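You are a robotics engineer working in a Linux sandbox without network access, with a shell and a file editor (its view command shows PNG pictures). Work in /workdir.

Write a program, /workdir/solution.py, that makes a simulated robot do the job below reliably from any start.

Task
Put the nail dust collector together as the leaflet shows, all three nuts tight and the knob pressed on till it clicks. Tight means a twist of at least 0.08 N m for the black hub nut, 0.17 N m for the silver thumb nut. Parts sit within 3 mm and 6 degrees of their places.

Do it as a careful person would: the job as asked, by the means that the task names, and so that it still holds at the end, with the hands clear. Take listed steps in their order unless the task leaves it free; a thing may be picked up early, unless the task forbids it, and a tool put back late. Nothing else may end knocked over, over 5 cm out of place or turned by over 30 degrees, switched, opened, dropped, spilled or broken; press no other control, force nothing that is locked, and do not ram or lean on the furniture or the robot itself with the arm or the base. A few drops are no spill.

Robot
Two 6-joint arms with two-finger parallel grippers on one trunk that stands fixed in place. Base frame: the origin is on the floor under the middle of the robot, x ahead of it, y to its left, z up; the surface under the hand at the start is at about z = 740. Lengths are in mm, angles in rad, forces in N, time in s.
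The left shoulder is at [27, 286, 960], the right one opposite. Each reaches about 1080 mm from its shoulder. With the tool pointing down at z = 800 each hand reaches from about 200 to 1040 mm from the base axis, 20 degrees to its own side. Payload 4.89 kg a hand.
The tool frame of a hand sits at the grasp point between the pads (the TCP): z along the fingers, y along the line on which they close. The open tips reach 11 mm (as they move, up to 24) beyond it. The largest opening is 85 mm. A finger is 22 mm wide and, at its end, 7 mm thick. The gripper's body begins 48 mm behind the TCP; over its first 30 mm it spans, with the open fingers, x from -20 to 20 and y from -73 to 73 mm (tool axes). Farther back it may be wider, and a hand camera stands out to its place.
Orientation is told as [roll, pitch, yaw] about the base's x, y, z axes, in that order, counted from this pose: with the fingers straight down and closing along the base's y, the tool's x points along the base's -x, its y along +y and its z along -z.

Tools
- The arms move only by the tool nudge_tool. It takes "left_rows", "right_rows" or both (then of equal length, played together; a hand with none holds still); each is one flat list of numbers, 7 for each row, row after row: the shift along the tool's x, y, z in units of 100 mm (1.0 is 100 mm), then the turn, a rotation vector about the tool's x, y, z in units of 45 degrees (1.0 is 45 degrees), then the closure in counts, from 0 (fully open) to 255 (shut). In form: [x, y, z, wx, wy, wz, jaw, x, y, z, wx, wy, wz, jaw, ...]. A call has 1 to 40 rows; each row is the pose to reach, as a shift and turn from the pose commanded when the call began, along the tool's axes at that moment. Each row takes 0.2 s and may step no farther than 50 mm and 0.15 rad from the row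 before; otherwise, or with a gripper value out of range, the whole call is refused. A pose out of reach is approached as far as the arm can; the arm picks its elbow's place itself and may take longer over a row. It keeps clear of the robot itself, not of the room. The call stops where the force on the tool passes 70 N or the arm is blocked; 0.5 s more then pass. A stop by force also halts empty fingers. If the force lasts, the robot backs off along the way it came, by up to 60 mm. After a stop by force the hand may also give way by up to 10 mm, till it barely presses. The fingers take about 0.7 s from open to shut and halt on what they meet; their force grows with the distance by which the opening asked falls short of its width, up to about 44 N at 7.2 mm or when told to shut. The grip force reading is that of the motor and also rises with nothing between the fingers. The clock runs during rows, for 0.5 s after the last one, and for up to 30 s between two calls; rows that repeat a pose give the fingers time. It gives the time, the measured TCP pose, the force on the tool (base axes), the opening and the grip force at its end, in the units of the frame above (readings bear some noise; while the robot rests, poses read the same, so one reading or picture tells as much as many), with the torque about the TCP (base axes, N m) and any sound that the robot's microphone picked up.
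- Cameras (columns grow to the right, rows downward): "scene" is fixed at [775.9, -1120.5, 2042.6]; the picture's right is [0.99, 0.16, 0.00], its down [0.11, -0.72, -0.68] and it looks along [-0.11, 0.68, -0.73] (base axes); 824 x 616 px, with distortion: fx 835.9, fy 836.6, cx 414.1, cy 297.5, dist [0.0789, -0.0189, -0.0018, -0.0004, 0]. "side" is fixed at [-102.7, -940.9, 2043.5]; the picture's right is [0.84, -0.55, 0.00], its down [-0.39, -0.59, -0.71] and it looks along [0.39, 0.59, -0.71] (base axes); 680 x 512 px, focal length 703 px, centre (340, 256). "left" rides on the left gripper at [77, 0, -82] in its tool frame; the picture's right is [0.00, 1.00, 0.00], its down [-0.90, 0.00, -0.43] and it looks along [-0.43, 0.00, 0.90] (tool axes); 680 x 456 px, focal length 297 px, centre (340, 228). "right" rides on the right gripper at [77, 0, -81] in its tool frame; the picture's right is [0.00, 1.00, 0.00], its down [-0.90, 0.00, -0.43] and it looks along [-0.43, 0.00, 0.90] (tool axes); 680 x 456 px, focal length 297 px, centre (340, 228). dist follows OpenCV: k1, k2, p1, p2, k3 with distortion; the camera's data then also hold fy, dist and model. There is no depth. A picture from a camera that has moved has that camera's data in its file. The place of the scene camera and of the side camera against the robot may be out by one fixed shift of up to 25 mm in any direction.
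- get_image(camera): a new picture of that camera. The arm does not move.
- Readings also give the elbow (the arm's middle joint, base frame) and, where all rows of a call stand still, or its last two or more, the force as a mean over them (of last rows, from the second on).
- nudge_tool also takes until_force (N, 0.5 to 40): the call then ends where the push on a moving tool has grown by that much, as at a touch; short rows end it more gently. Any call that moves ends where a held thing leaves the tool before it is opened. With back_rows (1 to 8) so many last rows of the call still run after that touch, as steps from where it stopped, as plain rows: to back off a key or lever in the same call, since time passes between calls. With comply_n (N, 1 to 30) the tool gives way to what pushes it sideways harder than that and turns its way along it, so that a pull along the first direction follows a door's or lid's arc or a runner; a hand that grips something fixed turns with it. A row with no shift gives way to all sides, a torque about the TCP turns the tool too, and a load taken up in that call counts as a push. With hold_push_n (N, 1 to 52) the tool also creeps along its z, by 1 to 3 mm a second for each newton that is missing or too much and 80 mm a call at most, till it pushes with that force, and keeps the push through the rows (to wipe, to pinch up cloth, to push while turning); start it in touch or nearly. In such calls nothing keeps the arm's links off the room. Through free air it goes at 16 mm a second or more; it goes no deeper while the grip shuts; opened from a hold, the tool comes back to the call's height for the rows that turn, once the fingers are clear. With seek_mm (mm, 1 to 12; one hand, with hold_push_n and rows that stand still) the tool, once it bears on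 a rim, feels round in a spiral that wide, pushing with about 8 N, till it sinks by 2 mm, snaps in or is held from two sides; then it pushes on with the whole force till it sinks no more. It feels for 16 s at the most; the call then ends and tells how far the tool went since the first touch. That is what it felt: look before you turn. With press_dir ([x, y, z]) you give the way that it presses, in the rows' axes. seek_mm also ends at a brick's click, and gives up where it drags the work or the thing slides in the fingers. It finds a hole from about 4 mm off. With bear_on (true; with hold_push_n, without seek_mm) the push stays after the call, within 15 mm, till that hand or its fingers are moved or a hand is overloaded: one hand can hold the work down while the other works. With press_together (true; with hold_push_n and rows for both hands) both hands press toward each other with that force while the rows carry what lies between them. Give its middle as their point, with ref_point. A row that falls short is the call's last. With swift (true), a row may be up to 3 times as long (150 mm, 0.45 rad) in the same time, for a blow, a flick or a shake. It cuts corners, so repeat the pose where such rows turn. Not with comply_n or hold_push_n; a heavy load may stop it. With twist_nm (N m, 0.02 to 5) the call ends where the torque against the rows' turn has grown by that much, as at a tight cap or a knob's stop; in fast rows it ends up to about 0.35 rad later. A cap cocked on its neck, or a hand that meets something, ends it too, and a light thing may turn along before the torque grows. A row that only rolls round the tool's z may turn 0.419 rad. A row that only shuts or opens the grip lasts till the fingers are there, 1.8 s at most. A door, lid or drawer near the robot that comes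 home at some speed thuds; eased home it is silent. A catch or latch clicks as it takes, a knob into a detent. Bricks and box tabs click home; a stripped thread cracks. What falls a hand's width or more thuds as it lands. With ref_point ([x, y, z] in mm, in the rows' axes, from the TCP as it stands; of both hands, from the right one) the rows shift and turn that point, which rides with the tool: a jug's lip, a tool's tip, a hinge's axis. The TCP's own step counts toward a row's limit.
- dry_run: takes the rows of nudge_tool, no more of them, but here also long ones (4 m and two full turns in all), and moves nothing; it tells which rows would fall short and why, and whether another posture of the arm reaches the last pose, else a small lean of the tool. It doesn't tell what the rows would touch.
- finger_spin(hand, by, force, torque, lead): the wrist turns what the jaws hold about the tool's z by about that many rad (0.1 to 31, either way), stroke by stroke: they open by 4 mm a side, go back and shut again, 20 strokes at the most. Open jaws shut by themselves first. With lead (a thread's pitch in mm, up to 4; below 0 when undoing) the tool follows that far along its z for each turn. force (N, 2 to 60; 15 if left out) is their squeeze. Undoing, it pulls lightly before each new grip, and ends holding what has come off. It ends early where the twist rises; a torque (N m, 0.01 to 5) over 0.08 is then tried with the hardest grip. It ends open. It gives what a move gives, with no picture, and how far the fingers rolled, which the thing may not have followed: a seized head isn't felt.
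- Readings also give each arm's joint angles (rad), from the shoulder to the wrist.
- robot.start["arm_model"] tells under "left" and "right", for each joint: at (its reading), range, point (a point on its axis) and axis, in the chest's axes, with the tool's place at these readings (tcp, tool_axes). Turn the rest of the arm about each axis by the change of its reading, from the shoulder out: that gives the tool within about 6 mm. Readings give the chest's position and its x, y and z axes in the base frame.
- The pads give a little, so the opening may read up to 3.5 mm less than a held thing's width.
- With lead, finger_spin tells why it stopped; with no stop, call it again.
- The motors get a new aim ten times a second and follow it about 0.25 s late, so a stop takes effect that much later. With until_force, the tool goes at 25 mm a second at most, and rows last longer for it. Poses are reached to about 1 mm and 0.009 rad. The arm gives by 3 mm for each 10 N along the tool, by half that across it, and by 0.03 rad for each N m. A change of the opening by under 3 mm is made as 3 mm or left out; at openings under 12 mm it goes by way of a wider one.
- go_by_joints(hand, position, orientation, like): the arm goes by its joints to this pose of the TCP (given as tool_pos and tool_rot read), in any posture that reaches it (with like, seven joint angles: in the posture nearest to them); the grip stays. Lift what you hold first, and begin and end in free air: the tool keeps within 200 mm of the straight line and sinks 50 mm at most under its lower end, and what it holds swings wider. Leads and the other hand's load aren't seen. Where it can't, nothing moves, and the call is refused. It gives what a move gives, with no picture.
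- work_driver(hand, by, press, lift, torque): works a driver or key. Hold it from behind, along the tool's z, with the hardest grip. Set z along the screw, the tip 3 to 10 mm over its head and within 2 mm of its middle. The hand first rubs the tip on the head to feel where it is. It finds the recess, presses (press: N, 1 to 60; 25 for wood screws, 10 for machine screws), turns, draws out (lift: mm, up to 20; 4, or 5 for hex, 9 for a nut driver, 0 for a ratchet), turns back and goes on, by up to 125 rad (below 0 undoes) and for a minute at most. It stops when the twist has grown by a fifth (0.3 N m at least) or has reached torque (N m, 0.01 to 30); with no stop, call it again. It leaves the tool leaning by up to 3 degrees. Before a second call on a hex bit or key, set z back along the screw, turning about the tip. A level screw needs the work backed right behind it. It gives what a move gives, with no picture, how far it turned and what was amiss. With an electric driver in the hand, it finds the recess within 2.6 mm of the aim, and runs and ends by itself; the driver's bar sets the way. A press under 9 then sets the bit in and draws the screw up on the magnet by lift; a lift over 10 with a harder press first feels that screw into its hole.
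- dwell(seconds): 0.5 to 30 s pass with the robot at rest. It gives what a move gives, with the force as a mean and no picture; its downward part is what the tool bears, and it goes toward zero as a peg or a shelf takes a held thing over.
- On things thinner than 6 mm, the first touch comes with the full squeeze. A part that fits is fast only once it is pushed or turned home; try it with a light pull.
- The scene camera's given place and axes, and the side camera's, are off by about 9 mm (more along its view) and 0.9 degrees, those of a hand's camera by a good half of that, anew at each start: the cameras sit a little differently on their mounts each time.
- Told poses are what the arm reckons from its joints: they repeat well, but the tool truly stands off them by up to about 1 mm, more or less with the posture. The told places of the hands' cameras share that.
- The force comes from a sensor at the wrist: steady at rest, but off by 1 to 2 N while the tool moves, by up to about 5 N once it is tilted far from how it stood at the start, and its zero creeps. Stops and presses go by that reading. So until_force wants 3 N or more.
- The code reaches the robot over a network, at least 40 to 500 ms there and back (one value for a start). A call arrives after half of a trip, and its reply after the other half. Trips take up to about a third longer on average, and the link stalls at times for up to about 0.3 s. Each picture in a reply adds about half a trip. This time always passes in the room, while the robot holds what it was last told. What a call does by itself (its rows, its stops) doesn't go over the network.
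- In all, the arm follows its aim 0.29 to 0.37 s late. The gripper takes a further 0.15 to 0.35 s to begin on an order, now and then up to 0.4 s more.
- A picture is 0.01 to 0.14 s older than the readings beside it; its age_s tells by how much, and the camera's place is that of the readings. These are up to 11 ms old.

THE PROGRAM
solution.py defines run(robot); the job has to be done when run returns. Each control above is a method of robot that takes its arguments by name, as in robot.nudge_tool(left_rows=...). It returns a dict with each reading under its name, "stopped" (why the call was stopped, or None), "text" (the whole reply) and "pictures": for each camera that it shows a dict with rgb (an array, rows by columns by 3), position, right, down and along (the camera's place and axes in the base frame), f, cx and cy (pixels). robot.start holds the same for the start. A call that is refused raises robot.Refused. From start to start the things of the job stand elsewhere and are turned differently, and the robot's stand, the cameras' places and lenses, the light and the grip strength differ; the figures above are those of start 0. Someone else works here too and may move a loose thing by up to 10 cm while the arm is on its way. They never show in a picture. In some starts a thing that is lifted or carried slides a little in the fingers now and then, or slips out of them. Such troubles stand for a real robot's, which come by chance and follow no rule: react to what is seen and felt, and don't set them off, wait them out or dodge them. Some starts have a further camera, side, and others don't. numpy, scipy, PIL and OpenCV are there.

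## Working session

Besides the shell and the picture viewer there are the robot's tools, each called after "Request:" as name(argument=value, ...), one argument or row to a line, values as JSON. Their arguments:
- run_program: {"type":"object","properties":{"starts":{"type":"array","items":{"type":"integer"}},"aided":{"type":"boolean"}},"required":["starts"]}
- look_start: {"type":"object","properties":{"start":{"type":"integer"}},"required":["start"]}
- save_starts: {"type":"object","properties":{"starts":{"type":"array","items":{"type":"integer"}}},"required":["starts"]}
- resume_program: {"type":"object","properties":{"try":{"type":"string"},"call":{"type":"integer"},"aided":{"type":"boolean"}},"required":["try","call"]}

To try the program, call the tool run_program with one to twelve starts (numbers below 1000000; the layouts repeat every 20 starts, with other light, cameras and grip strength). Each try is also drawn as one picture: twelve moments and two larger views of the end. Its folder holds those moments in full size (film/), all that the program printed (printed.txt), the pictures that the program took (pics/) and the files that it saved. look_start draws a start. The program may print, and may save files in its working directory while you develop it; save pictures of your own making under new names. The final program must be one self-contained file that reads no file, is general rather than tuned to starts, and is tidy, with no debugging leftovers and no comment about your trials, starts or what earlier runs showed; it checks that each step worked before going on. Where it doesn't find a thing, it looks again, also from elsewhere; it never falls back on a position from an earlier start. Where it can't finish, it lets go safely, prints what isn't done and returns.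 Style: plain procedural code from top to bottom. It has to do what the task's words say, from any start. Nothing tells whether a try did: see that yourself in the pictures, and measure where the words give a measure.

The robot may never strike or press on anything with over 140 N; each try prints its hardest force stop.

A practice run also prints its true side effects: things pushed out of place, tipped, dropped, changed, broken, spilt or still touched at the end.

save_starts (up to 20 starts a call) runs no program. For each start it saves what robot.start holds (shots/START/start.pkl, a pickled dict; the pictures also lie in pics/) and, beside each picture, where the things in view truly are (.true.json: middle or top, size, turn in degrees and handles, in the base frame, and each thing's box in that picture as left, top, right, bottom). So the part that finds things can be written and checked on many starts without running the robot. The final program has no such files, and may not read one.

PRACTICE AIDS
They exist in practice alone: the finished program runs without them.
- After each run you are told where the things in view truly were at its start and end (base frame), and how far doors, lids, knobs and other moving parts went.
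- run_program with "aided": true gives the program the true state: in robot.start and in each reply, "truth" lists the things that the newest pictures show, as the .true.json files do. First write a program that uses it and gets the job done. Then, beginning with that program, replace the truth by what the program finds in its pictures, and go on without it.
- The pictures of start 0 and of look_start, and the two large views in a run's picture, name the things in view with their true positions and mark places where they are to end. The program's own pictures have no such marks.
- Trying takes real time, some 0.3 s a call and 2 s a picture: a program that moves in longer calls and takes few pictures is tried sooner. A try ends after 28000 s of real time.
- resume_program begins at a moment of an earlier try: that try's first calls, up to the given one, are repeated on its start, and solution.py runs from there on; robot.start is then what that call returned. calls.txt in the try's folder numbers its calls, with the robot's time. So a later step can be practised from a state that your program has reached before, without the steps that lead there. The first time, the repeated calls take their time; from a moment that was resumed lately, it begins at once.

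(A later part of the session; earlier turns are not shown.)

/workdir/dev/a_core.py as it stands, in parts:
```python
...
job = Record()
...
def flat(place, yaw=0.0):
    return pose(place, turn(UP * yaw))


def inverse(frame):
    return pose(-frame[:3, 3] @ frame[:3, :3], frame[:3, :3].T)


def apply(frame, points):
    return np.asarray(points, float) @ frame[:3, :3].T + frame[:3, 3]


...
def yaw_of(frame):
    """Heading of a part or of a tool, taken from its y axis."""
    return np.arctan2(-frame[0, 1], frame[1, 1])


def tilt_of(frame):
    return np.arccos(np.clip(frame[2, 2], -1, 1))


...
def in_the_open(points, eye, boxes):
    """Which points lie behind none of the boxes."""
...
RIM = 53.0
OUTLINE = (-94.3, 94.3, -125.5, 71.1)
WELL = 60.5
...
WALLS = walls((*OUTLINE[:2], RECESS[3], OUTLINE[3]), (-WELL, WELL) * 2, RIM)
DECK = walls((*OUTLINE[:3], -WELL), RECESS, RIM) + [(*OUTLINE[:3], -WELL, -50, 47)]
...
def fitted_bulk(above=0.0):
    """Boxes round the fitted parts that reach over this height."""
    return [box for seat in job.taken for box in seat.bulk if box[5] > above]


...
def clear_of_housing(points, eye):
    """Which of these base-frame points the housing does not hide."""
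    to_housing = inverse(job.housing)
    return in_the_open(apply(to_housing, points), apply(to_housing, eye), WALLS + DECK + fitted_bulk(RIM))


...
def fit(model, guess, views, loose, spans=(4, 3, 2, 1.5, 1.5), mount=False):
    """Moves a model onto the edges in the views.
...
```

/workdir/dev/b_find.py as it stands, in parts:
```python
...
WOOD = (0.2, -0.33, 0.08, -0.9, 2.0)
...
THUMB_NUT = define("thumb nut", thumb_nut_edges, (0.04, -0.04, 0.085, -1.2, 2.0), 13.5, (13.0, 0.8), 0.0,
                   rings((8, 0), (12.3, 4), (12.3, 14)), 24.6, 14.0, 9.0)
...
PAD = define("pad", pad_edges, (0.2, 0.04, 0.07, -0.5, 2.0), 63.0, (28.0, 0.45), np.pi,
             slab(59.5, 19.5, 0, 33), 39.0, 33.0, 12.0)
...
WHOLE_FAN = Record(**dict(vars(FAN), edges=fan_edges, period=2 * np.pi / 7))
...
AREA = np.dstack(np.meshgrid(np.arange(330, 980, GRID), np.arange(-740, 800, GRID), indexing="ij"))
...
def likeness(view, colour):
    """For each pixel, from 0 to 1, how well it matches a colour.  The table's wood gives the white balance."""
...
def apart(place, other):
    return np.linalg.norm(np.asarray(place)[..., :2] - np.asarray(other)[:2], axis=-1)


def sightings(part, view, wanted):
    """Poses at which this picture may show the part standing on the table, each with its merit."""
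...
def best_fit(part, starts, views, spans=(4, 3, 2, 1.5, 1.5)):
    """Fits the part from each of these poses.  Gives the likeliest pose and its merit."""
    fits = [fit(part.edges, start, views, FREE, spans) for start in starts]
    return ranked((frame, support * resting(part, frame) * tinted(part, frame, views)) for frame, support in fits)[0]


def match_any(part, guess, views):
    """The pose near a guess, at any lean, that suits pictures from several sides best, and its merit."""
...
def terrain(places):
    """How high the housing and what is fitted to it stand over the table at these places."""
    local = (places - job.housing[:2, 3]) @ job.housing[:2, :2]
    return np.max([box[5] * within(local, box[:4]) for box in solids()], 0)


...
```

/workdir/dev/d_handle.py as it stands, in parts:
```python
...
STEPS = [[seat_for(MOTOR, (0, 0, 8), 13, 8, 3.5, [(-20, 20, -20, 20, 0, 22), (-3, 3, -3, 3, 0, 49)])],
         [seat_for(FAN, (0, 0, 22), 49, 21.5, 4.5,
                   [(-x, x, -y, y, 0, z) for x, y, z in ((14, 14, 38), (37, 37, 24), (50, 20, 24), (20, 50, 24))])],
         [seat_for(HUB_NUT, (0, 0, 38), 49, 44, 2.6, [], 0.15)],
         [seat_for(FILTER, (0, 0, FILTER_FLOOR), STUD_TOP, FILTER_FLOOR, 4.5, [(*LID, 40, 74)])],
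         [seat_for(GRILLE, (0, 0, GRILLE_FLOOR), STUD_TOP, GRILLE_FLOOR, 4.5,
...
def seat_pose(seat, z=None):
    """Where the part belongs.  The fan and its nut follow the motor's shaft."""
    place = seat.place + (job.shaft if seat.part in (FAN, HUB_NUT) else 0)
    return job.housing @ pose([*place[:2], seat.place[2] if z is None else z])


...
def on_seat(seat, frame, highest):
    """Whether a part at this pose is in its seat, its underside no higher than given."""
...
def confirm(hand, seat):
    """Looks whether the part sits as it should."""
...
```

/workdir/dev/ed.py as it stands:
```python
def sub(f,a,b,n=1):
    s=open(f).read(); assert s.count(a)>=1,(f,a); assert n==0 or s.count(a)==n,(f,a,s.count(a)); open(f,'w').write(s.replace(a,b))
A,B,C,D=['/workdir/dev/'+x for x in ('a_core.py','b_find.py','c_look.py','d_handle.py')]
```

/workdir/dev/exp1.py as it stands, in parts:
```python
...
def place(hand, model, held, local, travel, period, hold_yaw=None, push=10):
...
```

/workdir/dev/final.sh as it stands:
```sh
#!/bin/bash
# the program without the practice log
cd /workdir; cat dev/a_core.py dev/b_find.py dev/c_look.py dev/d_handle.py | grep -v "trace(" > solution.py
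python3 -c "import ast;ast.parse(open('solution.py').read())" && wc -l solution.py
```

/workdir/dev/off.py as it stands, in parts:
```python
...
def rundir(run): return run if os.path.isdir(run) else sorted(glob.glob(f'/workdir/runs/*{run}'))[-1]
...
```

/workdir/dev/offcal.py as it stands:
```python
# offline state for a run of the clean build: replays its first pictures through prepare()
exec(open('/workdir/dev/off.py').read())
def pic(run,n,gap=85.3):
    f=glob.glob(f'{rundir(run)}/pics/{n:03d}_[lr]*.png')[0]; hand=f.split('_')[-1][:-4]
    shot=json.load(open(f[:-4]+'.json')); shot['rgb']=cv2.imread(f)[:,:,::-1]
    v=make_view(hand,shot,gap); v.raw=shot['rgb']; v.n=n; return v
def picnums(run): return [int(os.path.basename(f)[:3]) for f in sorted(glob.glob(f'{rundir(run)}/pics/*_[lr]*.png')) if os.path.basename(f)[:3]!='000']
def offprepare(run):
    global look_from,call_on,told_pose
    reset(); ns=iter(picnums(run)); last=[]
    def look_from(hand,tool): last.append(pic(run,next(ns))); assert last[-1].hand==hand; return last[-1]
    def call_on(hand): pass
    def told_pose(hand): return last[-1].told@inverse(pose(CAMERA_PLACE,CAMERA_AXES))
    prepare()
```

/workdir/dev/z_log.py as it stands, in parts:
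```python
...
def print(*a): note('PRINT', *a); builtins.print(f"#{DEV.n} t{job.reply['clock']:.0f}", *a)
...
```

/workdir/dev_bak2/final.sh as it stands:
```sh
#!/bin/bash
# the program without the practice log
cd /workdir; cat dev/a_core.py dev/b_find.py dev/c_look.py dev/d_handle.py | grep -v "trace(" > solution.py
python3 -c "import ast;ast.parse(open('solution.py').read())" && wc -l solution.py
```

View /workdir/dev/m1.png

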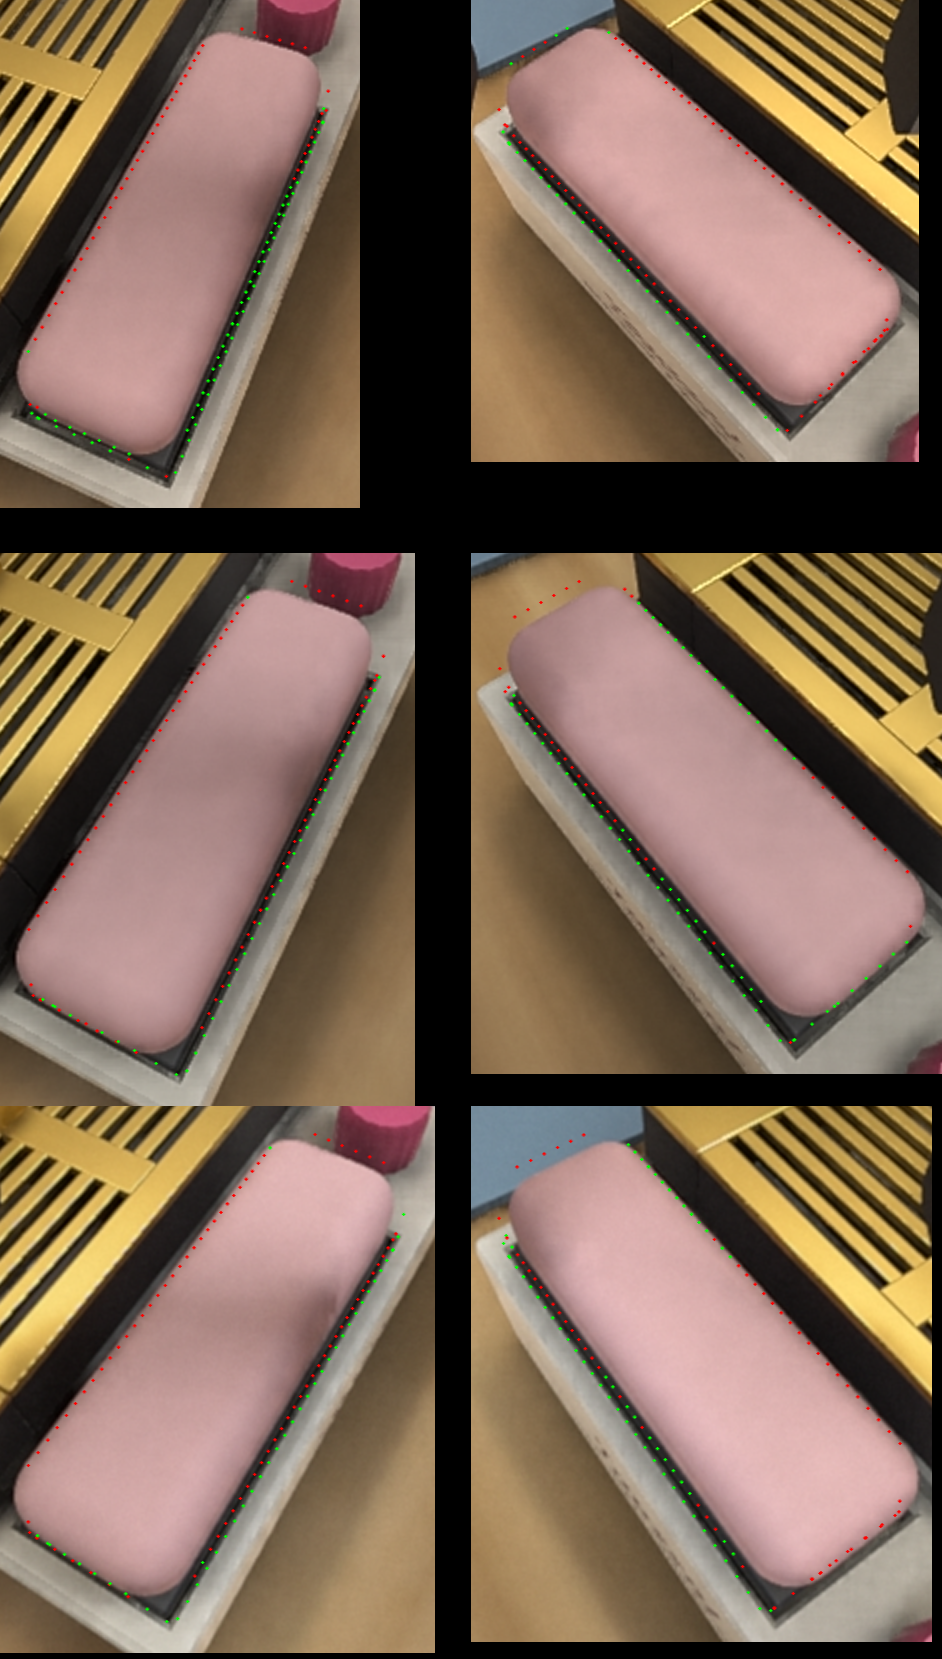

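```bash
cd /workdir && python3 - <<'E'
exec(open('/workdir/dev/ed.py').read())
sub(A,'''    """Which of these base-frame points the housing does not hide."""
    to_housing = inverse(job.housing)
    return in_the_open(apply(to_housing, points), apply(to_housing, eye), WALLS + DECK + fitted_bulk(RIM))''',
'''    """Which of these base-frame points the housing does not hide.  Edges in the recess are lost beside its rim."""
    to_housing = inverse(job.housing)
    boxes = [*WALLS, (*OUTLINE[:3], -WELL, -50, RIM), *fitted_bulk(RIM)]
    return in_the_open(apply(to_housing, points), apply(to_housing, eye), boxes)''')
E
cat > dev/t45.py <<'E'
exec(open('/workdir/dev/offcal.py').read())
res=[]
def fmt(T): return f"{(T[:3,3]-seat.place).round(1)} t{np.degrees(tilt_of(T)):.1f}"
def trace(what,T,s):
    if what=='confirm': res.append(f"{fmt(T)} ({s:.2f})")
    if what.startswith('housing alone'): res.append(f"h{T[2,3]-job.table:+.1f}")
seat=STEPS[8][0]
back={'215':16,'220':7,'221':16}
for d in (sorted(glob.glob('runs/021_*'))+sorted(glob.glob('runs/015_*')))[int(sys.argv[1])::2]:
    if d.endswith('208'): continue
    offprepare(d)
    for v in job.surveys.values(): likeness(v,WOOD)
    res.clear(); job.taken=[st[0] for st in STEPS[:5]]+STEPS[5]+STEPS[7]; k=back.get(d[-3:],2); ns=picnums(d)[-k:]
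    V=[pic(d,n) for n in ns[:2]]; look_down_on=lambda h,p:V
    try: confirm('left',seat)
    except Trouble as t: res.append('FAIL')
    if k>2: V=[pic(d,n) for n in ns[2:5]]
    T,m=best_fit(PAD,[seat_pose(seat)],V); res.append(f"| first {fmt(inverse(job.housing)@T)} {m:.2f}")
    T,m=match_any(PAD,T,V); res.append(f"any {fmt(inverse(job.housing)@T)} {m:.2f}")
    T,_=fit(PAD.edges,flat(T[:3,3],yaw_of(T)),V[-2:],(3,3,1,1e-3,1e-3,.05),(2,1.5,1.5)); res.append(f"level {fmt(inverse(job.housing)@T)} {on_seat(seat,T,seat.place[2])}")
    print(d[-3:],*res,flush=True)
E
export OMP_NUM_THREADS=1; (python3 dev/t45.py 0 > /tmp/a.txt 2>&1 &); python3 dev/t45.py 1 > /tmp/b.txt 2>&1; sleep 20; sort /tmp/a.txt /tmp/b.txt | sed 's/  */ /g' | cut -c1-200
```

```text
200 h+2.0 [ 0.5 0.2 -0.8] t0.0 (0.69) | first [ 0.4 -0.8 0.9] t3.4 0.72 any [-0.1 4.5 3.1] t13.2 0.75 level [0. 4.1 1.3] t0.0 False
201 h+1.4 [-0.6 1.2 -0.3] t0.0 (0.75) | first [-0.6 1.1 1.1] t0.4 0.76 any [-1.7 -0.7 1.9] t5.9 0.82 level [-2.1 -1.4 2.8] t0.0 True
202 h+0.3 [0.3 0.3 0.6] t0.0 (0.75) | first [0.3 1.2 0.9] t2.7 0.74 any [0.3 1.3 0.9] t3.1 0.74 level [0.3 0.3 0.9] t0.0 True
203 h+0.0 [-0.1 1.1 0.6] t0.0 (0.81) | first [-0.1 0.5 0.5] t2.0 0.78 any [-0.1 0.7 0.6] t1.2 0.79 level [-0.1 1.1 0.6] t0.0 True
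204 h+3.1 [-0.9 1. -0.5] t0.0 (0.74) | first [ 0.8 -4.9 1.7] t19.8 0.41 any [2.9 3. 2.3] t6.0 0.79 level [3.2 3. 2.3] t0.0 False
205 h-0.3 [ 0.4 -0.7 -0.1] t0.0 (0.80) | first [ 0.4 -0.4 -0.3] t0.9 0.80 any [ 0.4 -0.4 -0.3] t0.9 0.80 level [ 0.4 -0.7 -0.3] t0.0 True
206 h+3.3 [ 2. 1.2 -1.6] t0.0 (0.90) | first [ 0.5 -4.9 6.2] t14.2 0.62 any [2.1 1.2 1.9] t0.3 0.95 level [2. 1.2 1.7] t0.0 True
207 h+1.7 [ 0.5 0.3 -0.5] t0.0 (0.93) | first [ 0.5 -0.5 1.1] t2.7 0.96 any [ 0.6 -0.6 1.1] t2.8 0.96 level [0.5 0.3 1.2] t0.0 True
209 h-0.5 [ 0.5 -0.1 -0.1] t0.0 (0.85) | first [ 0.7 0.3 -0.4] t1.1 0.91 any [ 0.7 0. -0.4] t0.6 0.92 level [ 0.5 -0.1 -0.7] t0.0 True
210 h+0.9 [ 0.8 0.4 -0.7] t0.0 (0.91) | first [ 0.7 -0.4 0.1] t2.6 0.93 any [ 0.6 -0.3 0. ] t2.2 0.95 level [0.8 0.4 0.2] t0.0 True
211 h+2.4 [ 0.3 -0. -0.3] t0.0 (0.86) | first [ 0.1 -0.3 2.1] t1.0 0.87 any [ 0.5 -0.7 1.8] t2.4 0.89 level [ 0.3 -0. 2.1] t0.0 True
212 h+0.7 [-0.2 -0.4 -0.1] t0.0 (0.85) | first [-0.3 -1.8 0.8] t5.1 0.88 any [-0.3 -1.9 0.8] t5.3 0.88 level [-0.3 -2.1 0.9] t0.0 True
213 h+1.2 [ 1.7 -0.4 -0.3] t0.0 (0.81) | first [ 1.8 -0.2 0.9] t0.5 0.76 any [ 1.8 -0.3 0.9] t0.5 0.77 level [ 1.7 -0.4 1. ] t0.0 True
214 h+1.6 [-0.1 0.3 -0.3] t0.0 (0.92) | first [-0.1 0.2 1.2] t0.3 0.90 any [-0.1 -0.3 1.2] t1.8 0.96 level [-0.1 0.3 1.3] t0.0 True
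215 h+2.1 [ 1.4 1.7 -0.7] t0.0 (0.91) | first [ 0.5 -4. 5.5] t8.1 0.49 any [2.2 1.7 1.2] t0.4 0.95 level [2.3 1.8 1.3] t0.0 False
216 h+1.4 [ 0.3 -0.4 -0.6] t0.0 (0.69) | first [ 0.4 -0.6 0.8] t0.4 0.67 any [-0.1 0.7 2. ] t1.8 0.76 level [-0.1 0.5 2.7] t0.0 True
217 h+1.5 [ 0.1 0.3 -0.3] t0.0 (0.95) | first [0.1 0.1 1.1] t0.7 0.97 any [0.1 0.1 1.1] t0.7 0.97 level [0.1 0.3 1.2] t0.0 True
218 h+3.3 [ 0.8 1.8 -1.6] t0.0 (0.91) | first [ 0.9 -0.8 0.9] t0.8 0.38 any [0.7 1.2 1.6] t1.9 0.93 level [0.8 1.8 1.7] t0.0 True
219 h+0.6 [ 0.1 -0.3 -0.1] t0.0 (0.89) | first [ 0.1 -0.4 0.5] t0.3 0.90 any [ 0.1 -0.1 0.5] t0.8 0.90 level [ 0.1 -0.3 0.5] t0.0 True
220 h+1.0 [-0.2 1.7 -0.2] t0.0 (0.90) | first [-1. 1.6 1.3] t0.6 0.90 any [-1. 1.6 1.3] t0.6 0.90 level [-1.3 1.3 1.7] t0.0 True
221 h+1.1 [0.3 1.5 0.4] t0.0 (0.82) | first [0.4 0.8 1.1] t0.4 0.82 any [0.4 0.9 1.1] t0.2 0.83 level [0.5 0.7 2.1] t0.0 True
222 h+0.4 [-0.6 0.2 0.5] t0.0 (0.88) | first [-0.6 1. 0.9] t2.3 0.89 any [-0.6 0.8 0.9] t1.9 0.90 level [-0.7 0.2 0.9] t0.0 True
223 h+0.6 [ 0.4 -0. 0.4] t0.0 (0.90) | first [ 0.4 -0.2 0.9] t0.7 0.85 any [0.4 0.3 0.9] t0.9 0.88 level [ 0.4 -0. 0.9] t0.0 True
```

```bash
cd /workdir && cat > dev/t46.py <<'E'
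exec(open('/workdir/dev/offcal.py').read())
trace=lambda *a:None
for run,part in (('021_start213',WHOLE_FAN),('021_start212',THUMB_NUT),('021_start219',THUMB_NUT),('021_start220',THUMB_NUT)):
    d=rundir(run); offprepare(d)
    for v in job.surveys.values(): likeness(v,WOOD)
    ts=[l.split()[1] for l in open(d+'/calls.txt') if 'get_image' in l]; out=[]; ns=picnums(d)
    for n,t in zip(ns,ts):
        if not (95<float(t)<200 if part is WHOLE_FAN else 400<float(t)<750): continue
        v=pic(d,n); c=v.told[:3,3]
        if c[1]>-60: continue
        f=[(T[:2,3].round().tolist(),round(m,2)) for T,m in sightings(part,v,(terrain(AREA)==0)&(apart(AREA,c)<200)) if m>.55]
        print(run[-3:],n,t,f)
E
OMP_NUM_THREADS=1 python3 dev/t46.py | cut -c1-140
```

```text
213 65 104.7 [([650.0, -149.0], 0.98)]
213 67 108.5 [([650.0, -149.0], 0.95)]
213 70 113.0 [([650.0, -149.0], 0.96)]
213 80 130.3 [([620.0, -148.0], 0.98)]
213 82 134.1 [([620.0, -148.0], 0.98)]
213 85 138.6 [([620.0, -148.0], 0.89)]
213 87 140.7 [([620.0, -148.0], 0.93)]
213 89 145.2 [([620.0, -148.0], 0.95)]
213 94 158.3 []
213 114 188.4 []
213 117 192.1 []
213 119 196.6 []
212 255 498.2 []
212 257 501.4 []
212 259 504.4 [([779.0, -337.0], 0.56)]
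212 261 508.5 [([701.0, -222.0], 0.67)]
212 264 513.3 [([777.0, -335.0], 0.63)]
212 268 525.7 []
212 318 655.8 []
212 322 666.5 []
212 325 669.8 []
212 327 672.5 []
212 329 676.6 []
212 331 681.4 []
212 339 700.1 [([765.0, -231.0], 0.72)]
212 341 704.3 []
212 344 709.2 [([764.0, -232.0], 0.57)]
212 346 720.8 []
212 348 725.5 []
212 352 738.1 []
219 241 402.1 []
219 279 502.3 []
219 283 510.4 [([658.0, -303.0], 0.64)]
219 285 513.8 [([656.0, -302.0], 0.64)]
219 287 517.8 [([655.0, -305.0], 0.63)]
219 296 533.7 [([598.0, -247.0], 0.77)]
219 298 537.0 [([596.0, -244.0], 0.63)]
219 300 541.0 []
219 302 553.2 [([598.0, -250.0], 0.57)]
219 305 557.2 []
219 309 568.3 []
219 354 680.3 []
219 356 683.6 []
219 358 687.7 []
219 360 691.5 []
219 363 696.1 []
219 367 706.9 []
219 377 726.1 []
219 379 729.4 []
219 382 733.5 []
219 386 744.4 []
220 218 418.7 [([653.0, -353.0], 0.68), ([619.0, -272.0], 0.77)]
220 220 422.6 [([652.0, -351.0], 0.63), ([618.0, -276.0], 0.65)]
220 222 427.1 [([618.0, -272.0], 0.79)]
220 227 439.6 []
220 265 545.0 []
220 270 554.1 [([653.0, -353.0], 0.7)]
220 272 558.0 [([654.0, -353.0], 0.79)]
220 274 562.5 [([653.0, -352.0], 0.77)]
220 283 581.7 []
220 285 585.5 []
220 287 590.0 []
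220 289 599.6 [([574.0, -365.0], 0.69)]
220 291 604.2 [([572.0, -364.0], 0.63)]
220 293 608.7 [([571.0, -361.0], 0.66)]
220 296 613.8 [([573.0, -366.0], 0.84)]
220 300 626.7 []
```

```bash
cd /workdir && bash dev/final.sh && cp solution.py dev/cand_022.py
```

```text
1852 solution.py
```

Request:
run_program(
  starts=[224,225,226,227,228,229,230,231,235,238,240,241],
)

```text
start 224: the program ran to its end; ended at 816 s after 378 calls; force stops 0; side effects: none; picture: runs/022_start224/film.png
truly, at the start (base frame, mm): collector housing middle [699.0, 156.0, 784.0], turned -101.0 degrees; fan motor middle [617.0, -80.0, 768.0], turned -58.0 degrees; fan wheel middle [750.0, -50.0, 756.0], turned -90.0 degrees; pleated filter middle [838.0, 395.0, 758.0], turned -90.0 degrees; grille middle [632.0, 408.0, 757.0], turned -134.0 degrees; wrist pad middle [871.0, -75.0, 763.0], turned -113.0 degrees; black hub nut middle [625.0, -151.0, 754.0], turned -158.0 degrees; silver thumb nut middle [722.0, -170.0, 755.0], turned -43.0 degrees; silver thumb nut middle [799.0, -168.0, 755.0], turned 11.0 degrees; speed knob middle [633.0, -205.0, 748.0], turned 66.0 degrees; parts board middle [760.0, 395.0, 744.0], turned -90.0 degrees; parts board middle [730.0, -85.0, 744.0], turned -90.0 degrees
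truly, at the end (base frame, mm): collector housing middle [698.0, 155.0, 784.0], turned -101.0 degrees; fan motor middle [724.0, 149.0, 768.0], turned -103.0 degrees; fan wheel middle [724.0, 149.0, 770.0], turned -116.0 degrees; pleated filter middle [725.0, 149.0, 804.0], turned -102.0 degrees; grille middle [725.0, 149.0, 823.0], turned -101.0 degrees; wrist pad middle [633.0, 192.0, 803.0], turned -101.0 degrees; black hub nut middle [724.0, 149.0, 785.0], turned -148.0 degrees; silver thumb nut middle [740.0, 226.0, 824.0], turned -56.0 degrees; silver thumb nut middle [709.0, 73.0, 824.0], turned 2.0 degrees; speed knob middle [616.0, 103.0, 803.0], turned 145.0 degrees; parts board middle [760.0, 395.0, 744.0], turned -90.0 degrees; purple towel middle [768.0, 664.0, 763.0], its own corners [[690.0, 728.0, 743.0], [762.0, 611.0, 742.0], [879.0, 607.0, 743.0], [734.0, 746.0, 751.0]], 25% lying open
motor: fitted
fan: fitted
hub nut: fitted
filter: fitted
grille: fitted
thumb nut: fitted
thumb nut: fitted
knob: fitted
pad: fitted
The dust collector is put together.

start 225: the program ran to its end; ended at 1018 s after 399 calls; force stops 0; side effects: none; picture: runs/022_start225/film.png
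truly, at the start (base frame, mm): collector housing middle [631.0, 61.0, 784.0], turned -11.0 degrees; fan motor middle [522.0, -117.0, 768.0], turned -90.0 degrees; fan wheel middle [650.0, -150.0, 756.0], turned -90.0 degrees; pleated filter middle [734.0, 302.0, 758.0], turned -91.0 degrees; grille middle [519.0, 325.0, 757.0], turned -39.0 degrees; wrist pad middle [733.0, -165.0, 764.0], turned -90.0 degrees; black hub nut middle [547.0, -304.0, 751.0], turned -5.0 degrees; silver thumb nut middle [605.0, -253.0, 755.0], turned 90.0 degrees; silver thumb nut middle [737.0, -345.0, 747.0], turned -127.0 degrees; speed knob middle [615.0, -299.0, 753.0], turned 77.0 degrees; parts board middle [656.0, 304.0, 744.0], turned -91.0 degrees; parts board middle [630.0, -185.0, 744.0], turned -90.0 degrees
truly, at the end (base frame, mm): collector housing middle [630.0, 61.0, 784.0], turned -11.0 degrees; fan motor middle [635.0, 88.0, 768.0], turned -102.0 degrees; fan wheel middle [635.0, 88.0, 770.0], turned -14.0 degrees; pleated filter middle [635.0, 88.0, 804.0], turned -11.0 degrees; grille middle [635.0, 88.0, 823.0], turned -11.0 degrees; wrist pad middle [593.0, -4.0, 803.0], turned -11.0 degrees; black hub nut middle [635.0, 88.0, 785.0], turned -75.0 degrees; silver thumb nut middle [712.0, 73.0, 824.0], turned 107.0 degrees; silver thumb nut middle [558.0, 102.0, 824.0], turned -173.0 degrees; speed knob middle [682.0, -20.0, 803.0], turned -115.0 degrees; purple towel middle [668.0, 564.0, 763.0], its own corners [[590.0, 628.0, 743.0], [662.0, 511.0, 742.0], [779.0, 507.0, 743.0], [634.0, 646.0, 751.0]], 25% lying open; parts board middle [656.0, 304.0, 744.0], turned -91.0 degrees; parts board middle [630.0, -185.0, 744.0], turned -90.0 degrees
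motor: fitted
fan: fitted
hub nut: fitted
filter: fitted
grille: fitted
thumb nut: fitted
thumb nut: fitted
knob: fitted
pad: fitted
The dust collector is put together.

start 226: the program ran to its end; ended at 842 s after 345 calls; force stops 0; side effects: none; picture: runs/022_start226/film.png
truly, at the start (base frame, mm): collector housing middle [694.0, -41.0, 784.0], turned -85.0 degrees; fan motor middle [645.0, -223.0, 768.0], turned -90.0 degrees; fan wheel middle [732.0, -247.0, 756.0], turned -177.0 degrees; pleated filter middle [827.0, 205.0, 758.0], turned -88.0 degrees; grille middle [648.0, 168.0, 757.0], turned 178.0 degrees; wrist pad middle [835.0, -224.0, 764.0], turned -86.0 degrees; black hub nut middle [620.0, -306.0, 754.0], turned -135.0 degrees; silver thumb nut middle [705.0, -353.0, 755.0], turned 90.0 degrees; silver thumb nut middle [778.0, -357.0, 755.0], turned 57.0 degrees; speed knob middle [645.0, -353.0, 756.0], turned 90.0 degrees; parts board middle [749.0, 202.0, 744.0], turned -88.0 degrees; parts board middle [730.0, -285.0, 744.0], turned -90.0 degrees; purple towel middle [768.0, 464.0, 763.0], its own corners [[690.0, 528.0, 743.0], [762.0, 411.0, 742.0], [879.0, 407.0, 743.0], [734.0, 546.0, 751.0]], 25% lying open
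truly, at the end (base frame, mm): collector housing middle [694.0, -40.0, 784.0], turned -85.0 degrees; fan motor middle [721.0, -38.0, 768.0], turned -86.0 degrees; fan wheel middle [721.0, -38.0, 770.0], turned -103.0 degrees; pleated filter middle [721.0, -38.0, 804.0], turned -85.0 degrees; grille middle [721.0, -39.0, 823.0], turned 95.0 degrees; wrist pad middle [623.0, -22.0, 803.0], turned -85.0 degrees; black hub nut middle [721.0, -38.0, 785.0], turned -137.0 degrees; silver thumb nut middle [714.0, 40.0, 824.0], turned 80.0 degrees; silver thumb nut middle [728.0, -116.0, 824.0], turned 47.0 degrees; speed knob middle [630.0, -113.0, 803.0], turned 96.0 degrees; purple towel middle [768.0, 464.0, 763.0], its own corners [[690.0, 528.0, 743.0], [762.0, 411.0, 742.0], [879.0, 407.0, 743.0], [734.0, 546.0, 751.0]], 25% lying open; parts board middle [730.0, -285.0, 744.0], turned -90.0 degrees; parts board middle [749.0, 202.0, 744.0], turned -88.0 degrees
motor: fitted
fan: fitted
hub nut: fitted
filter: fitted
grille: fitted
thumb nut: fitted
thumb nut: fitted
knob: fitted
pad: fitted
The dust collector is put together.

start 227: the program ran to its end; ended at 791 s after 348 calls; force stops 0; side effects: none; picture: runs/022_start227/film.png
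truly, at the start (base frame, mm): collector housing middle [737.0, 171.0, 784.0], turned -86.0 degrees; fan motor middle [577.0, -53.0, 768.0], turned -57.0 degrees; fan wheel middle [692.0, -49.0, 756.0], turned -79.0 degrees; pleated filter middle [777.0, 404.0, 758.0], turned -87.0 degrees; grille middle [569.0, 432.0, 757.0], turned 165.0 degrees; wrist pad middle [803.0, -164.0, 764.0], turned 82.0 degrees; black hub nut middle [597.0, -108.0, 754.0], turned 101.0 degrees; silver thumb nut middle [668.0, -158.0, 755.0], turned 101.0 degrees; silver thumb nut middle [741.0, -169.0, 755.0], turned 112.0 degrees; speed knob middle [574.0, -203.0, 756.0], turned 104.0 degrees; parts board middle [699.0, 400.0, 744.0], turned -87.0 degrees; parts board middle [679.0, -86.0, 744.0], turned -79.0 degrees; purple towel middle [718.0, 664.0, 763.0], its own corners [[640.0, 728.0, 743.0], [712.0, 611.0, 742.0], [829.0, 607.0, 743.0], [684.0, 746.0, 751.0]], 25% lying open
truly, at the end (base frame, mm): collector housing middle [737.0, 171.0, 784.0], turned -86.0 degrees; fan motor middle [764.0, 173.0, 768.0], turned -88.0 degrees; fan wheel middle [765.0, 174.0, 770.0], turned 0.0 degrees; pleated filter middle [765.0, 173.0, 804.0], turned -87.0 degrees; grille middle [764.0, 173.0, 823.0], turned 94.0 degrees; wrist pad middle [665.0, 191.0, 803.0], turned -86.0 degrees; black hub nut middle [764.0, 173.0, 785.0], turned 106.0 degrees; silver thumb nut middle [759.0, 251.0, 824.0], turned 87.0 degrees; silver thumb nut middle [769.0, 95.0, 824.0], turned 99.0 degrees; speed knob middle [671.0, 101.0, 803.0], turned 108.0 degrees; parts board middle [699.0, 400.0, 744.0], turned -87.0 degrees; purple towel middle [718.0, 664.0, 763.0], its own corners [[640.0, 728.0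, 743.0], [712.0, 611.0, 742.0], [829.0, 607.0, 743.0], [684.0, 746.0, 751.0]], 25% lying open
motor: fitted
fan: fitted
hub nut: fitted
filter: fitted
grille: fitted
thumb nut: fitted
thumb nut: fitted
knob: fitted
pad: fitted
The dust collector is put together.

start 228: the program ran to its end; ended at 960 s after 422 calls; force stops 0; side effects: none; picture: runs/022_start228/film.png
truly, at the start (base frame, mm): collector housing middle [645.0, 61.0, 784.0], turned 177.0 degrees; fan motor middle [653.0, -179.0, 768.0], turned 175.0 degrees; fan wheel middle [751.0, -159.0, 756.0], turned -89.0 degrees; pleated filter middle [841.0, 314.0, 758.0], turned 82.0 degrees; grille middle [621.0, 319.0, 757.0], turned -81.0 degrees; wrist pad middle [874.0, -153.0, 763.0], turned -63.0 degrees; black hub nut middle [634.0, -307.0, 750.0], turned -156.0 degrees; silver thumb nut middle [707.0, -262.0, 755.0], turned 91.0 degrees; silver thumb nut middle [839.0, -273.0, 755.0], turned 137.0 degrees; speed knob middle [618.0, -243.0, 756.0], turned -118.0 degrees; parts board middle [731.0, -194.0, 744.0], turned -89.0 degrees; parts board middle [760.0, 295.0, 744.0], turned -90.0 degrees
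truly, at the end (base frame, mm): collector housing middle [644.0, 60.0, 784.0], turned 177.0 degrees; fan motor middle [642.0, 33.0, 768.0], turned 177.0 degrees; fan wheel middle [642.0, 33.0, 770.0], turned -117.0 degrees; pleated filter middle [643.0, 33.0, 804.0], turned 177.0 degrees; grille middle [642.0, 33.0, 823.0], turned -3.0 degrees; wrist pad middle [672.0, 130.0, 803.0], turned -3.0 degrees; black hub nut middle [642.0, 33.0, 785.0], turned 127.0 degrees; silver thumb nut middle [720.0, 29.0, 824.0], turned 76.0 degrees; silver thumb nut middle [565.0, 37.0, 824.0], turned 65.0 degrees; speed knob middle [582.0, 133.0, 803.0], turned -31.0 degrees; purple towel middle [768.0, 564.0, 763.0], its own corners [[690.0, 628.0, 743.0], [762.0, 511.0, 742.0], [879.0, 507.0, 743.0], [734.0, 646.0, 751.0]], 25% lying open; parts board middle [760.0, 295.0, 744.0], turned -90.0 degrees; parts board middle [731.0, -194.0, 744.0], turned -89.0 degrees
motor: fitted
fan: fitted
hub nut: fitted
filter: fitted
grille: fitted
thumb nut: fitted
thumb nut: the fingers shut to 0.0 mm
thumb nut: fitted
knob: fitted
pad: fitted
The dust collector is put together.

start 229: the program ran to its end; ended at 789 s after 371 calls; force stops 0; side effects: none; picture: runs/022_start229/film.png
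truly, at the start (base frame, mm): collector housing middle [684.0, -1.0, 784.0], turned 101.0 degrees; fan motor middle [611.0, -170.0, 768.0], turned -96.0 degrees; fan wheel middle [700.0, -200.0, 756.0], turned -90.0 degrees; pleated filter middle [786.0, 257.0, 758.0], turned -91.0 degrees; grille middle [599.0, 293.0, 757.0], turned -115.0 degrees; wrist pad middle [783.0, -215.0, 764.0], turned -90.0 degrees; black hub nut middle [595.0, -240.0, 754.0], turned 90.0 degrees; silver thumb nut middle [681.0, -291.0, 755.0], turned 96.0 degrees; silver thumb nut middle [782.0, -316.0, 755.0], turned -149.0 degrees; speed knob middle [602.0, -324.0, 756.0], turned 76.0 degrees; parts board middle [680.0, -235.0, 744.0], turned -90.0 degrees; parts board middle [708.0, 258.0, 744.0], turned -91.0 degrees
truly, at the end (base frame, mm): collector housing middle [683.0, -1.0, 784.0], turned 101.0 degrees; fan motor middle [657.0, -6.0, 768.0], turned -80.0 degrees; fan wheel middle [657.0, -6.0, 770.0], turned -104.0 degrees; pleated filter middle [657.0, -5.0, 804.0], turned -79.0 degrees; grille middle [657.0, -5.0, 823.0], turned -79.0 degrees; wrist pad middle [758.0, -12.0, 803.0], turned -79.0 degrees; black hub nut middle [657.0, -6.0, 785.0], turned 88.0 degrees; silver thumb nut middle [642.0, 71.0, 824.0], turned 82.0 degrees; silver thumb nut middle [671.0, -82.0, 824.0], turned -164.0 degrees; speed knob middle [740.0, 77.0, 803.0], turned 86.0 degrees; purple towel middle [718.0, 514.0, 763.0], its own corners [[640.0, 578.0, 743.0], [712.0, 461.0, 742.0], [829.0, 457.0, 743.0], [684.0, 596.0, 751.0]], 25% lying open; parts board middle [680.0, -235.0, 744.0], turned -90.0 degrees; parts board middle [708.0, 258.0, 744.0], turned -91.0 degrees
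motor: fitted
fan: fitted
hub nut: fitted
filter: fitted
grille: fitted
thumb nut: fitted
thumb nut: fitted
knob: fitted
pad: fitted
The dust collector is put together.

start 230: the program ran to its end; ended at 800 s after 358 calls; force stops 0; side effects: none; picture: runs/022_start230/film.png
truly, at the start (base frame, mm): collector housing middle [652.0, 67.0, 784.0], turned -91.0 degrees; fan motor middle [595.0, -123.0, 768.0], turned -90.0 degrees; fan wheel middle [700.0, -150.0, 756.0], turned -90.0 degrees; pleated filter middle [788.0, 295.0, 758.0], turned -90.0 degrees; grille middle [599.0, 324.0, 757.0], turned 116.0 degrees; wrist pad middle [823.0, -120.0, 763.0], turned 62.0 degrees; black hub nut middle [567.0, -213.0, 754.0], turned 57.0 degrees; silver thumb nut middle [655.0, -253.0, 755.0], turned 90.0 degrees; silver thumb nut middle [753.0, -242.0, 755.0], turned -120.0 degrees; speed knob middle [616.0, -171.0, 756.0], turned -88.0 degrees; parts board middle [710.0, 295.0, 744.0], turned -90.0 degrees; parts board middle [680.0, -185.0, 744.0], turned -90.0 degrees
truly, at the end (base frame, mm): collector housing middle [652.0, 67.0, 784.0], turned -91.0 degrees; fan motor middle [679.0, 66.0, 768.0], turned -3.0 degrees; fan wheel middle [679.0, 66.0, 770.0], turned -118.0 degrees; pleated filter middle [680.0, 66.0, 804.0], turned -91.0 degrees; grille middle [680.0, 66.0, 823.0], turned 89.0 degrees; wrist pad middle [582.0, 93.0, 803.0], turned 89.0 degrees; black hub nut middle [679.0, 66.0, 785.0], turned 62.0 degrees; silver thumb nut middle [678.0, -12.0, 824.0], turned 92.0 degrees; silver thumb nut middle [681.0, 144.0, 824.0], turned -153.0 degrees; speed knob middle [581.0, 2.0, 803.0], turned -89.0 degrees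; purple towel middle [718.0, 564.0, 763.0], its own corners [[640.0, 628.0, 743.0], [712.0, 511.0, 742.0], [829.0, 507.0, 743.0], [684.0, 646.0, 751.0]], 25% lying open; parts board middle [710.0, 295.0, 744.0], turned -90.0 degrees; parts board middle [680.0, -185.0, 744.0], turned -90.0 degrees
motor: fitted
fan: fitted
hub nut: fitted
filter: fitted
grille: fitted
thumb nut: fitted
thumb nut: fitted
knob: fitted
pad: fitted
The dust collector is put together.

start 231: the program ran to its end; ended at 858 s after 387 calls; force stops 0; side effects: none; picture: runs/022_start231/film.png
truly, at the start (base frame, mm): collector housing middle [599.0, 38.0, 784.0], turned -94.0 degrees; fan motor middle [545.0, -123.0, 768.0], turned -90.0 degrees; fan wheel middle [650.0, -150.0, 756.0], turned -90.0 degrees; pleated filter middle [729.0, 277.0, 758.0], turned -89.0 degrees; grille middle [517.0, 298.0, 757.0], turned 88.0 degrees; wrist pad middle [733.0, -165.0, 764.0], turned -90.0 degrees; black hub nut middle [614.0, -303.0, 751.0], turned -6.0 degrees; silver thumb nut middle [600.0, -243.0, 755.0], turned 44.0 degrees; silver thumb nut middle [693.0, -272.0, 755.0], turned 43.0 degrees; speed knob middle [536.0, -186.0, 756.0], turned -91.0 degrees; parts board middle [651.0, 276.0, 744.0], turned -89.0 degrees; parts board middle [630.0, -185.0, 744.0], turned -90.0 degrees; dust collector leaflet middle [936.0, 64.0, 873.0], turned -90.0 degrees
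truly, at the end (base frame, mm): collector housing middle [599.0, 38.0, 784.0], turned -94.0 degrees; fan motor middle [626.0, 37.0, 768.0], turned -95.0 degrees; fan wheel middle [626.0, 37.0, 770.0], turned -120.0 degrees; pleated filter middle [626.0, 37.0, 804.0], turned -94.0 degrees; grille middle [627.0, 37.0, 823.0], turned 86.0 degrees; wrist pad middle [531.0, 67.0, 803.0], turned 87.0 degrees; black hub nut middle [626.0, 37.0, 785.0], turned -109.0 degrees; silver thumb nut middle [621.0, -41.0, 824.0], turned 30.0 degrees; silver thumb nut middle [631.0, 114.0, 824.0], turned 35.0 degrees; speed knob middle [525.0, -23.0, 803.0], turned -95.0 degrees; purple towel middle [668.0, 564.0, 763.0], its own corners [[590.0, 628.0, 743.0], [662.0, 511.0, 742.0], [779.0, 507.0, 743.0], [633.0, 646.0, 751.0]], 25% lying open; parts board middle [651.0, 276.0, 744.0], turned -89.0 degrees; parts board middle [630.0, -185.0, 744.0], turned -90.0 degrees
motor: fitted
fan: fitted
hub nut: fitted
filter: fitted
grille: fitted
thumb nut: fitted
thumb nut: fitted
knob: fitted
pad: fitted
The dust collector is put together.

start 235: the program ran to its end; ended at 876 s after 350 calls; force stops 0; side effects: none; picture: runs/022_start235/film.png
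truly, at the start (base frame, mm): collector housing middle [647.0, 47.0, 784.0], turned -81.0 degrees; fan motor middle [545.0, -123.0, 768.0], turned -90.0 degrees; fan wheel middle [650.0, -150.0, 756.0], turned -90.0 degrees; pleated filter middle [738.0, 295.0, 758.0], turned -90.0 degrees; grille middle [520.0, 322.0, 757.0], turned -60.0 degrees; wrist pad middle [765.0, -144.0, 764.0], turned -103.0 degrees; black hub nut middle [552.0, -302.0, 746.0], turned -76.0 degrees; silver thumb nut middle [605.0, -253.0, 755.0], turned 90.0 degrees; silver thumb nut middle [654.0, -332.0, 747.0], turned -135.0 degrees; speed knob middle [543.0, -184.0, 756.0], turned 24.0 degrees; parts board middle [630.0, -185.0, 744.0], turned -90.0 degrees; parts board middle [660.0, 295.0, 744.0], turned -90.0 degrees
truly, at the end (base frame, mm): collector housing middle [647.0, 47.0, 784.0], turned -81.0 degrees; fan motor middle [674.0, 51.0, 768.0], turned -82.0 degrees; fan wheel middle [674.0, 51.0, 770.0], turned -120.0 degrees; pleated filter middle [674.0, 51.0, 804.0], turned -81.0 degrees; grille middle [674.0, 51.0, 823.0], turned -81.0 degrees; wrist pad middle [573.0, 58.0, 803.0], turned 99.0 degrees; black hub nut middle [674.0, 51.0, 785.0], turned 0.0 degrees; silver thumb nut middle [661.0, 128.0, 824.0], turned 76.0 degrees; silver thumb nut middle [686.0, -26.0, 824.0], turned -140.0 degrees; speed knob middle [589.0, -30.0, 803.0], turned 37.0 degrees; purple towel middle [668.0, 564.0, 763.0], its own corners [[590.0, 628.0, 743.0], [662.0, 511.0, 742.0], [779.0, 507.0, 743.0], [634.0, 646.0, 751.0]], 25% lying open; parts board middle [660.0, 295.0, 744.0], turned -90.0 degrees; parts board middle [630.0, -185.0, 744.0], turned -90.0 degrees
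motor: fitted
fan: fitted
hub nut: fitted
filter: fitted
grille: fitted
thumb nut: fitted
thumb nut: fitted
knob: fitted
pad: fitted
The dust collector is put together.

start 238: the program ran to its end; ended at 873 s after 408 calls; force stops 0; side effects: none; picture: runs/022_start238/film.png
truly, at the start (base frame, mm): collector housing middle [734.0, -2.0, 784.0], turned -81.0 degrees; fan motor middle [645.0, -173.0, 768.0], turned -90.0 degrees; fan wheel middle [750.0, -200.0, 756.0], turned -90.0 degrees; pleated filter middle [830.0, 293.0, 758.0], turned -91.0 degrees; grille middle [627.0, 300.0, 757.0], turned -78.0 degrees; wrist pad middle [833.0, -215.0, 764.0], turned -90.0 degrees; black hub nut middle [615.0, -286.0, 754.0], turned 128.0 degrees; silver thumb nut middle [722.0, -325.0, 755.0], turned 68.0 degrees; silver thumb nut middle [743.0, -384.0, 747.0], turned -129.0 degrees; speed knob middle [626.0, -350.0, 753.0], turned 118.0 degrees; parts board middle [730.0, -235.0, 744.0], turned -90.0 degrees; parts board middle [752.0, 294.0, 744.0], turned -91.0 degrees
truly, at the end (base frame, mm): collector housing middle [734.0, -2.0, 784.0], turned -80.0 degrees; fan motor middle [760.0, 2.0, 768.0], turned -81.0 degrees; fan wheel middle [760.0, 2.0, 770.0], turned -117.0 degrees; pleated filter middle [761.0, 2.0, 804.0], turned -80.0 degrees; grille middle [761.0, 2.0, 823.0], turned -80.0 degrees; wrist pad middle [660.0, 9.0, 803.0], turned -80.0 degrees; black hub nut middle [760.0, 2.0, 785.0], turned 132.0 degrees; silver thumb nut middle [747.0, 79.0, 824.0], turned 59.0 degrees; silver thumb nut middle [774.0, -75.0, 824.0], turned 166.0 degrees; speed knob middle [676.0, -79.0, 803.0], turned -145.0 degrees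; purple towel middle [768.0, 514.0, 763.0], its own corners [[690.0, 578.0, 743.0], [762.0, 461.0, 742.0], [879.0, 457.0, 743.0], [734.0, 596.0, 751.0]], 25% lying open; parts board middle [752.0, 294.0, 744.0], turned -91.0 degrees; parts board middle [730.0, -235.0, 744.0], turned -90.0 degrees
motor: fitted
fan: fitted
hub nut: fitted
filter: fitted
grille: fitted
thumb nut: fitted
thumb nut: fitted
knob: fitted
pad: fitted
The dust collector is put together.

start 240: the program ran to its end; ended at 1156 s after 473 calls; force stops 0; side effects: none; picture: runs/022_start240/film.png
truly, at the start (base frame, mm): collector housing middle [646.0, 42.0, 784.0], turned -84.0 degrees; fan motor middle [527.0, -129.0, 768.0], turned -153.0 degrees; fan wheel middle [650.0, -150.0, 756.0], turned -90.0 degrees; pleated filter middle [722.0, 329.0, 758.0], turned -92.0 degrees; grille middle [566.0, 333.0, 757.0], turned -92.0 degrees; wrist pad middle [733.0, -165.0, 764.0], turned -90.0 degrees; black hub nut middle [528.0, -233.0, 754.0], turned 29.0 degrees; silver thumb nut middle [617.0, -274.0, 755.0], turned 148.0 degrees; silver thumb nut middle [653.0, -353.0, 747.0], turned 109.0 degrees; speed knob middle [561.0, -282.0, 756.0], turned -86.0 degrees; parts board middle [644.0, 331.0, 744.0], turned -92.0 degrees; dust collector leaflet middle [924.0, 179.0, 873.0], turned -91.0 degrees; parts board middle [630.0, -185.0, 744.0], turned -90.0 degrees; purple towel middle [668.0, 564.0, 763.0], its own corners [[590.0, 628.0, 743.0], [662.0, 511.0, 742.0], [779.0, 507.0, 743.0], [633.0, 646.0, 751.0]], 25% lying open
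truly, at the end (base frame, mm): collector housing middle [646.0, 42.0, 784.0], turned -84.0 degrees; fan motor middle [673.0, 45.0, 768.0], turned -175.0 degrees; fan wheel middle [673.0, 45.0, 770.0], turned -15.0 degrees; pleated filter middle [673.0, 46.0, 804.0], turned -84.0 degrees; grille middle [674.0, 46.0, 823.0], turned -84.0 degrees; wrist pad middle [573.0, 59.0, 803.0], turned 96.0 degrees; black hub nut middle [673.0, 45.0, 785.0], turned 28.0 degrees; silver thumb nut middle [665.0, 123.0, 824.0], turned 156.0 degrees; silver thumb nut middle [681.0, -32.0, 824.0], turned 92.0 degrees; speed knob middle [583.0, -30.0, 803.0], turned -80.0 degrees; purple towel middle [668.0, 564.0, 763.0], its own corners [[590.0, 628.0, 743.0], [662.0, 511.0, 742.0], [779.0, 507.0, 743.0], [633.0, 646.0, 751.0]], 25% lying open; parts board middle [644.0, 331.0, 744.0], turned -92.0 degrees; parts board middle [630.0, -185.0, 744.0], turned -90.0 degrees
motor: fitted
fan: the fingers shut to 0.0 mm
fan: fitted
hub nut: fitted
filter: fitted
grille: fitted
thumb nut: fitted
thumb nut: the thumb nut is not on its thread
thumb nut: fitted
knob: fitted
pad: fitted
The dust collector is put together.

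start 241: the program ran to its end; ended at 827 s after 357 calls; force stops 0; side effects: none; picture: runs/022_start241/film.png
truly, at the start (base frame, mm): collector housing middle [726.0, 46.0, 784.0], turned -88.0 degrees; fan motor middle [645.0, -123.0, 768.0], turned -90.0 degrees; fan wheel middle [750.0, -150.0, 756.0], turned -90.0 degrees; pleated filter middle [840.0, 360.0, 758.0], turned -96.0 degrees; grille middle [625.0, 328.0, 757.0], turned -30.0 degrees; wrist pad middle [833.0, -165.0, 764.0], turned -90.0 degrees; black hub nut middle [660.0, -170.0, 754.0], turned 80.0 degrees; silver thumb nut middle [700.0, -266.0, 755.0], turned 75.0 degrees; silver thumb nut middle [748.0, -347.0, 747.0], turned -94.0 degrees; speed knob middle [643.0, -303.0, 748.0], turned 42.0 degrees; parts board middle [730.0, -185.0, 744.0], turned -90.0 degrees; parts board middle [759.0, 298.0, 744.0], turned -90.0 degrees
truly, at the end (base frame, mm): collector housing middle [725.0, 46.0, 784.0], turned -88.0 degrees; fan motor middle [752.0, 47.0, 768.0], turned 1.0 degrees; fan wheel middle [752.0, 47.0, 770.0], turned -119.0 degrees; pleated filter middle [753.0, 47.0, 804.0], turned -88.0 degrees; grille middle [753.0, 47.0, 823.0], turned -88.0 degrees; wrist pad middle [654.0, 68.0, 803.0], turned -88.0 degrees; black hub nut middle [752.0, 47.0, 785.0], turned 74.0 degrees; silver thumb nut middle [750.0, 125.0, 824.0], turned 65.0 degrees; silver thumb nut middle [755.0, -31.0, 824.0], turned -110.0 degrees; speed knob middle [657.0, -22.0, 803.0], turned -45.0 degrees; purple towel middle [768.0, 564.0, 763.0], its own corners [[690.0, 628.0, 743.0], [762.0, 511.0, 742.0], [879.0, 507.0, 743.0], [733.0, 646.0, 751.0]], 25% lying open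; parts board middle [759.0, 298.0, 744.0], turned -90.0 degrees
motor: fitted
fan: fitted
hub nut: fitted
filter: fitted
grille: fitted
thumb nut: fitted
thumb nut: fitted
knob: fitted
pad: fitted
The dust collector is put together.
```

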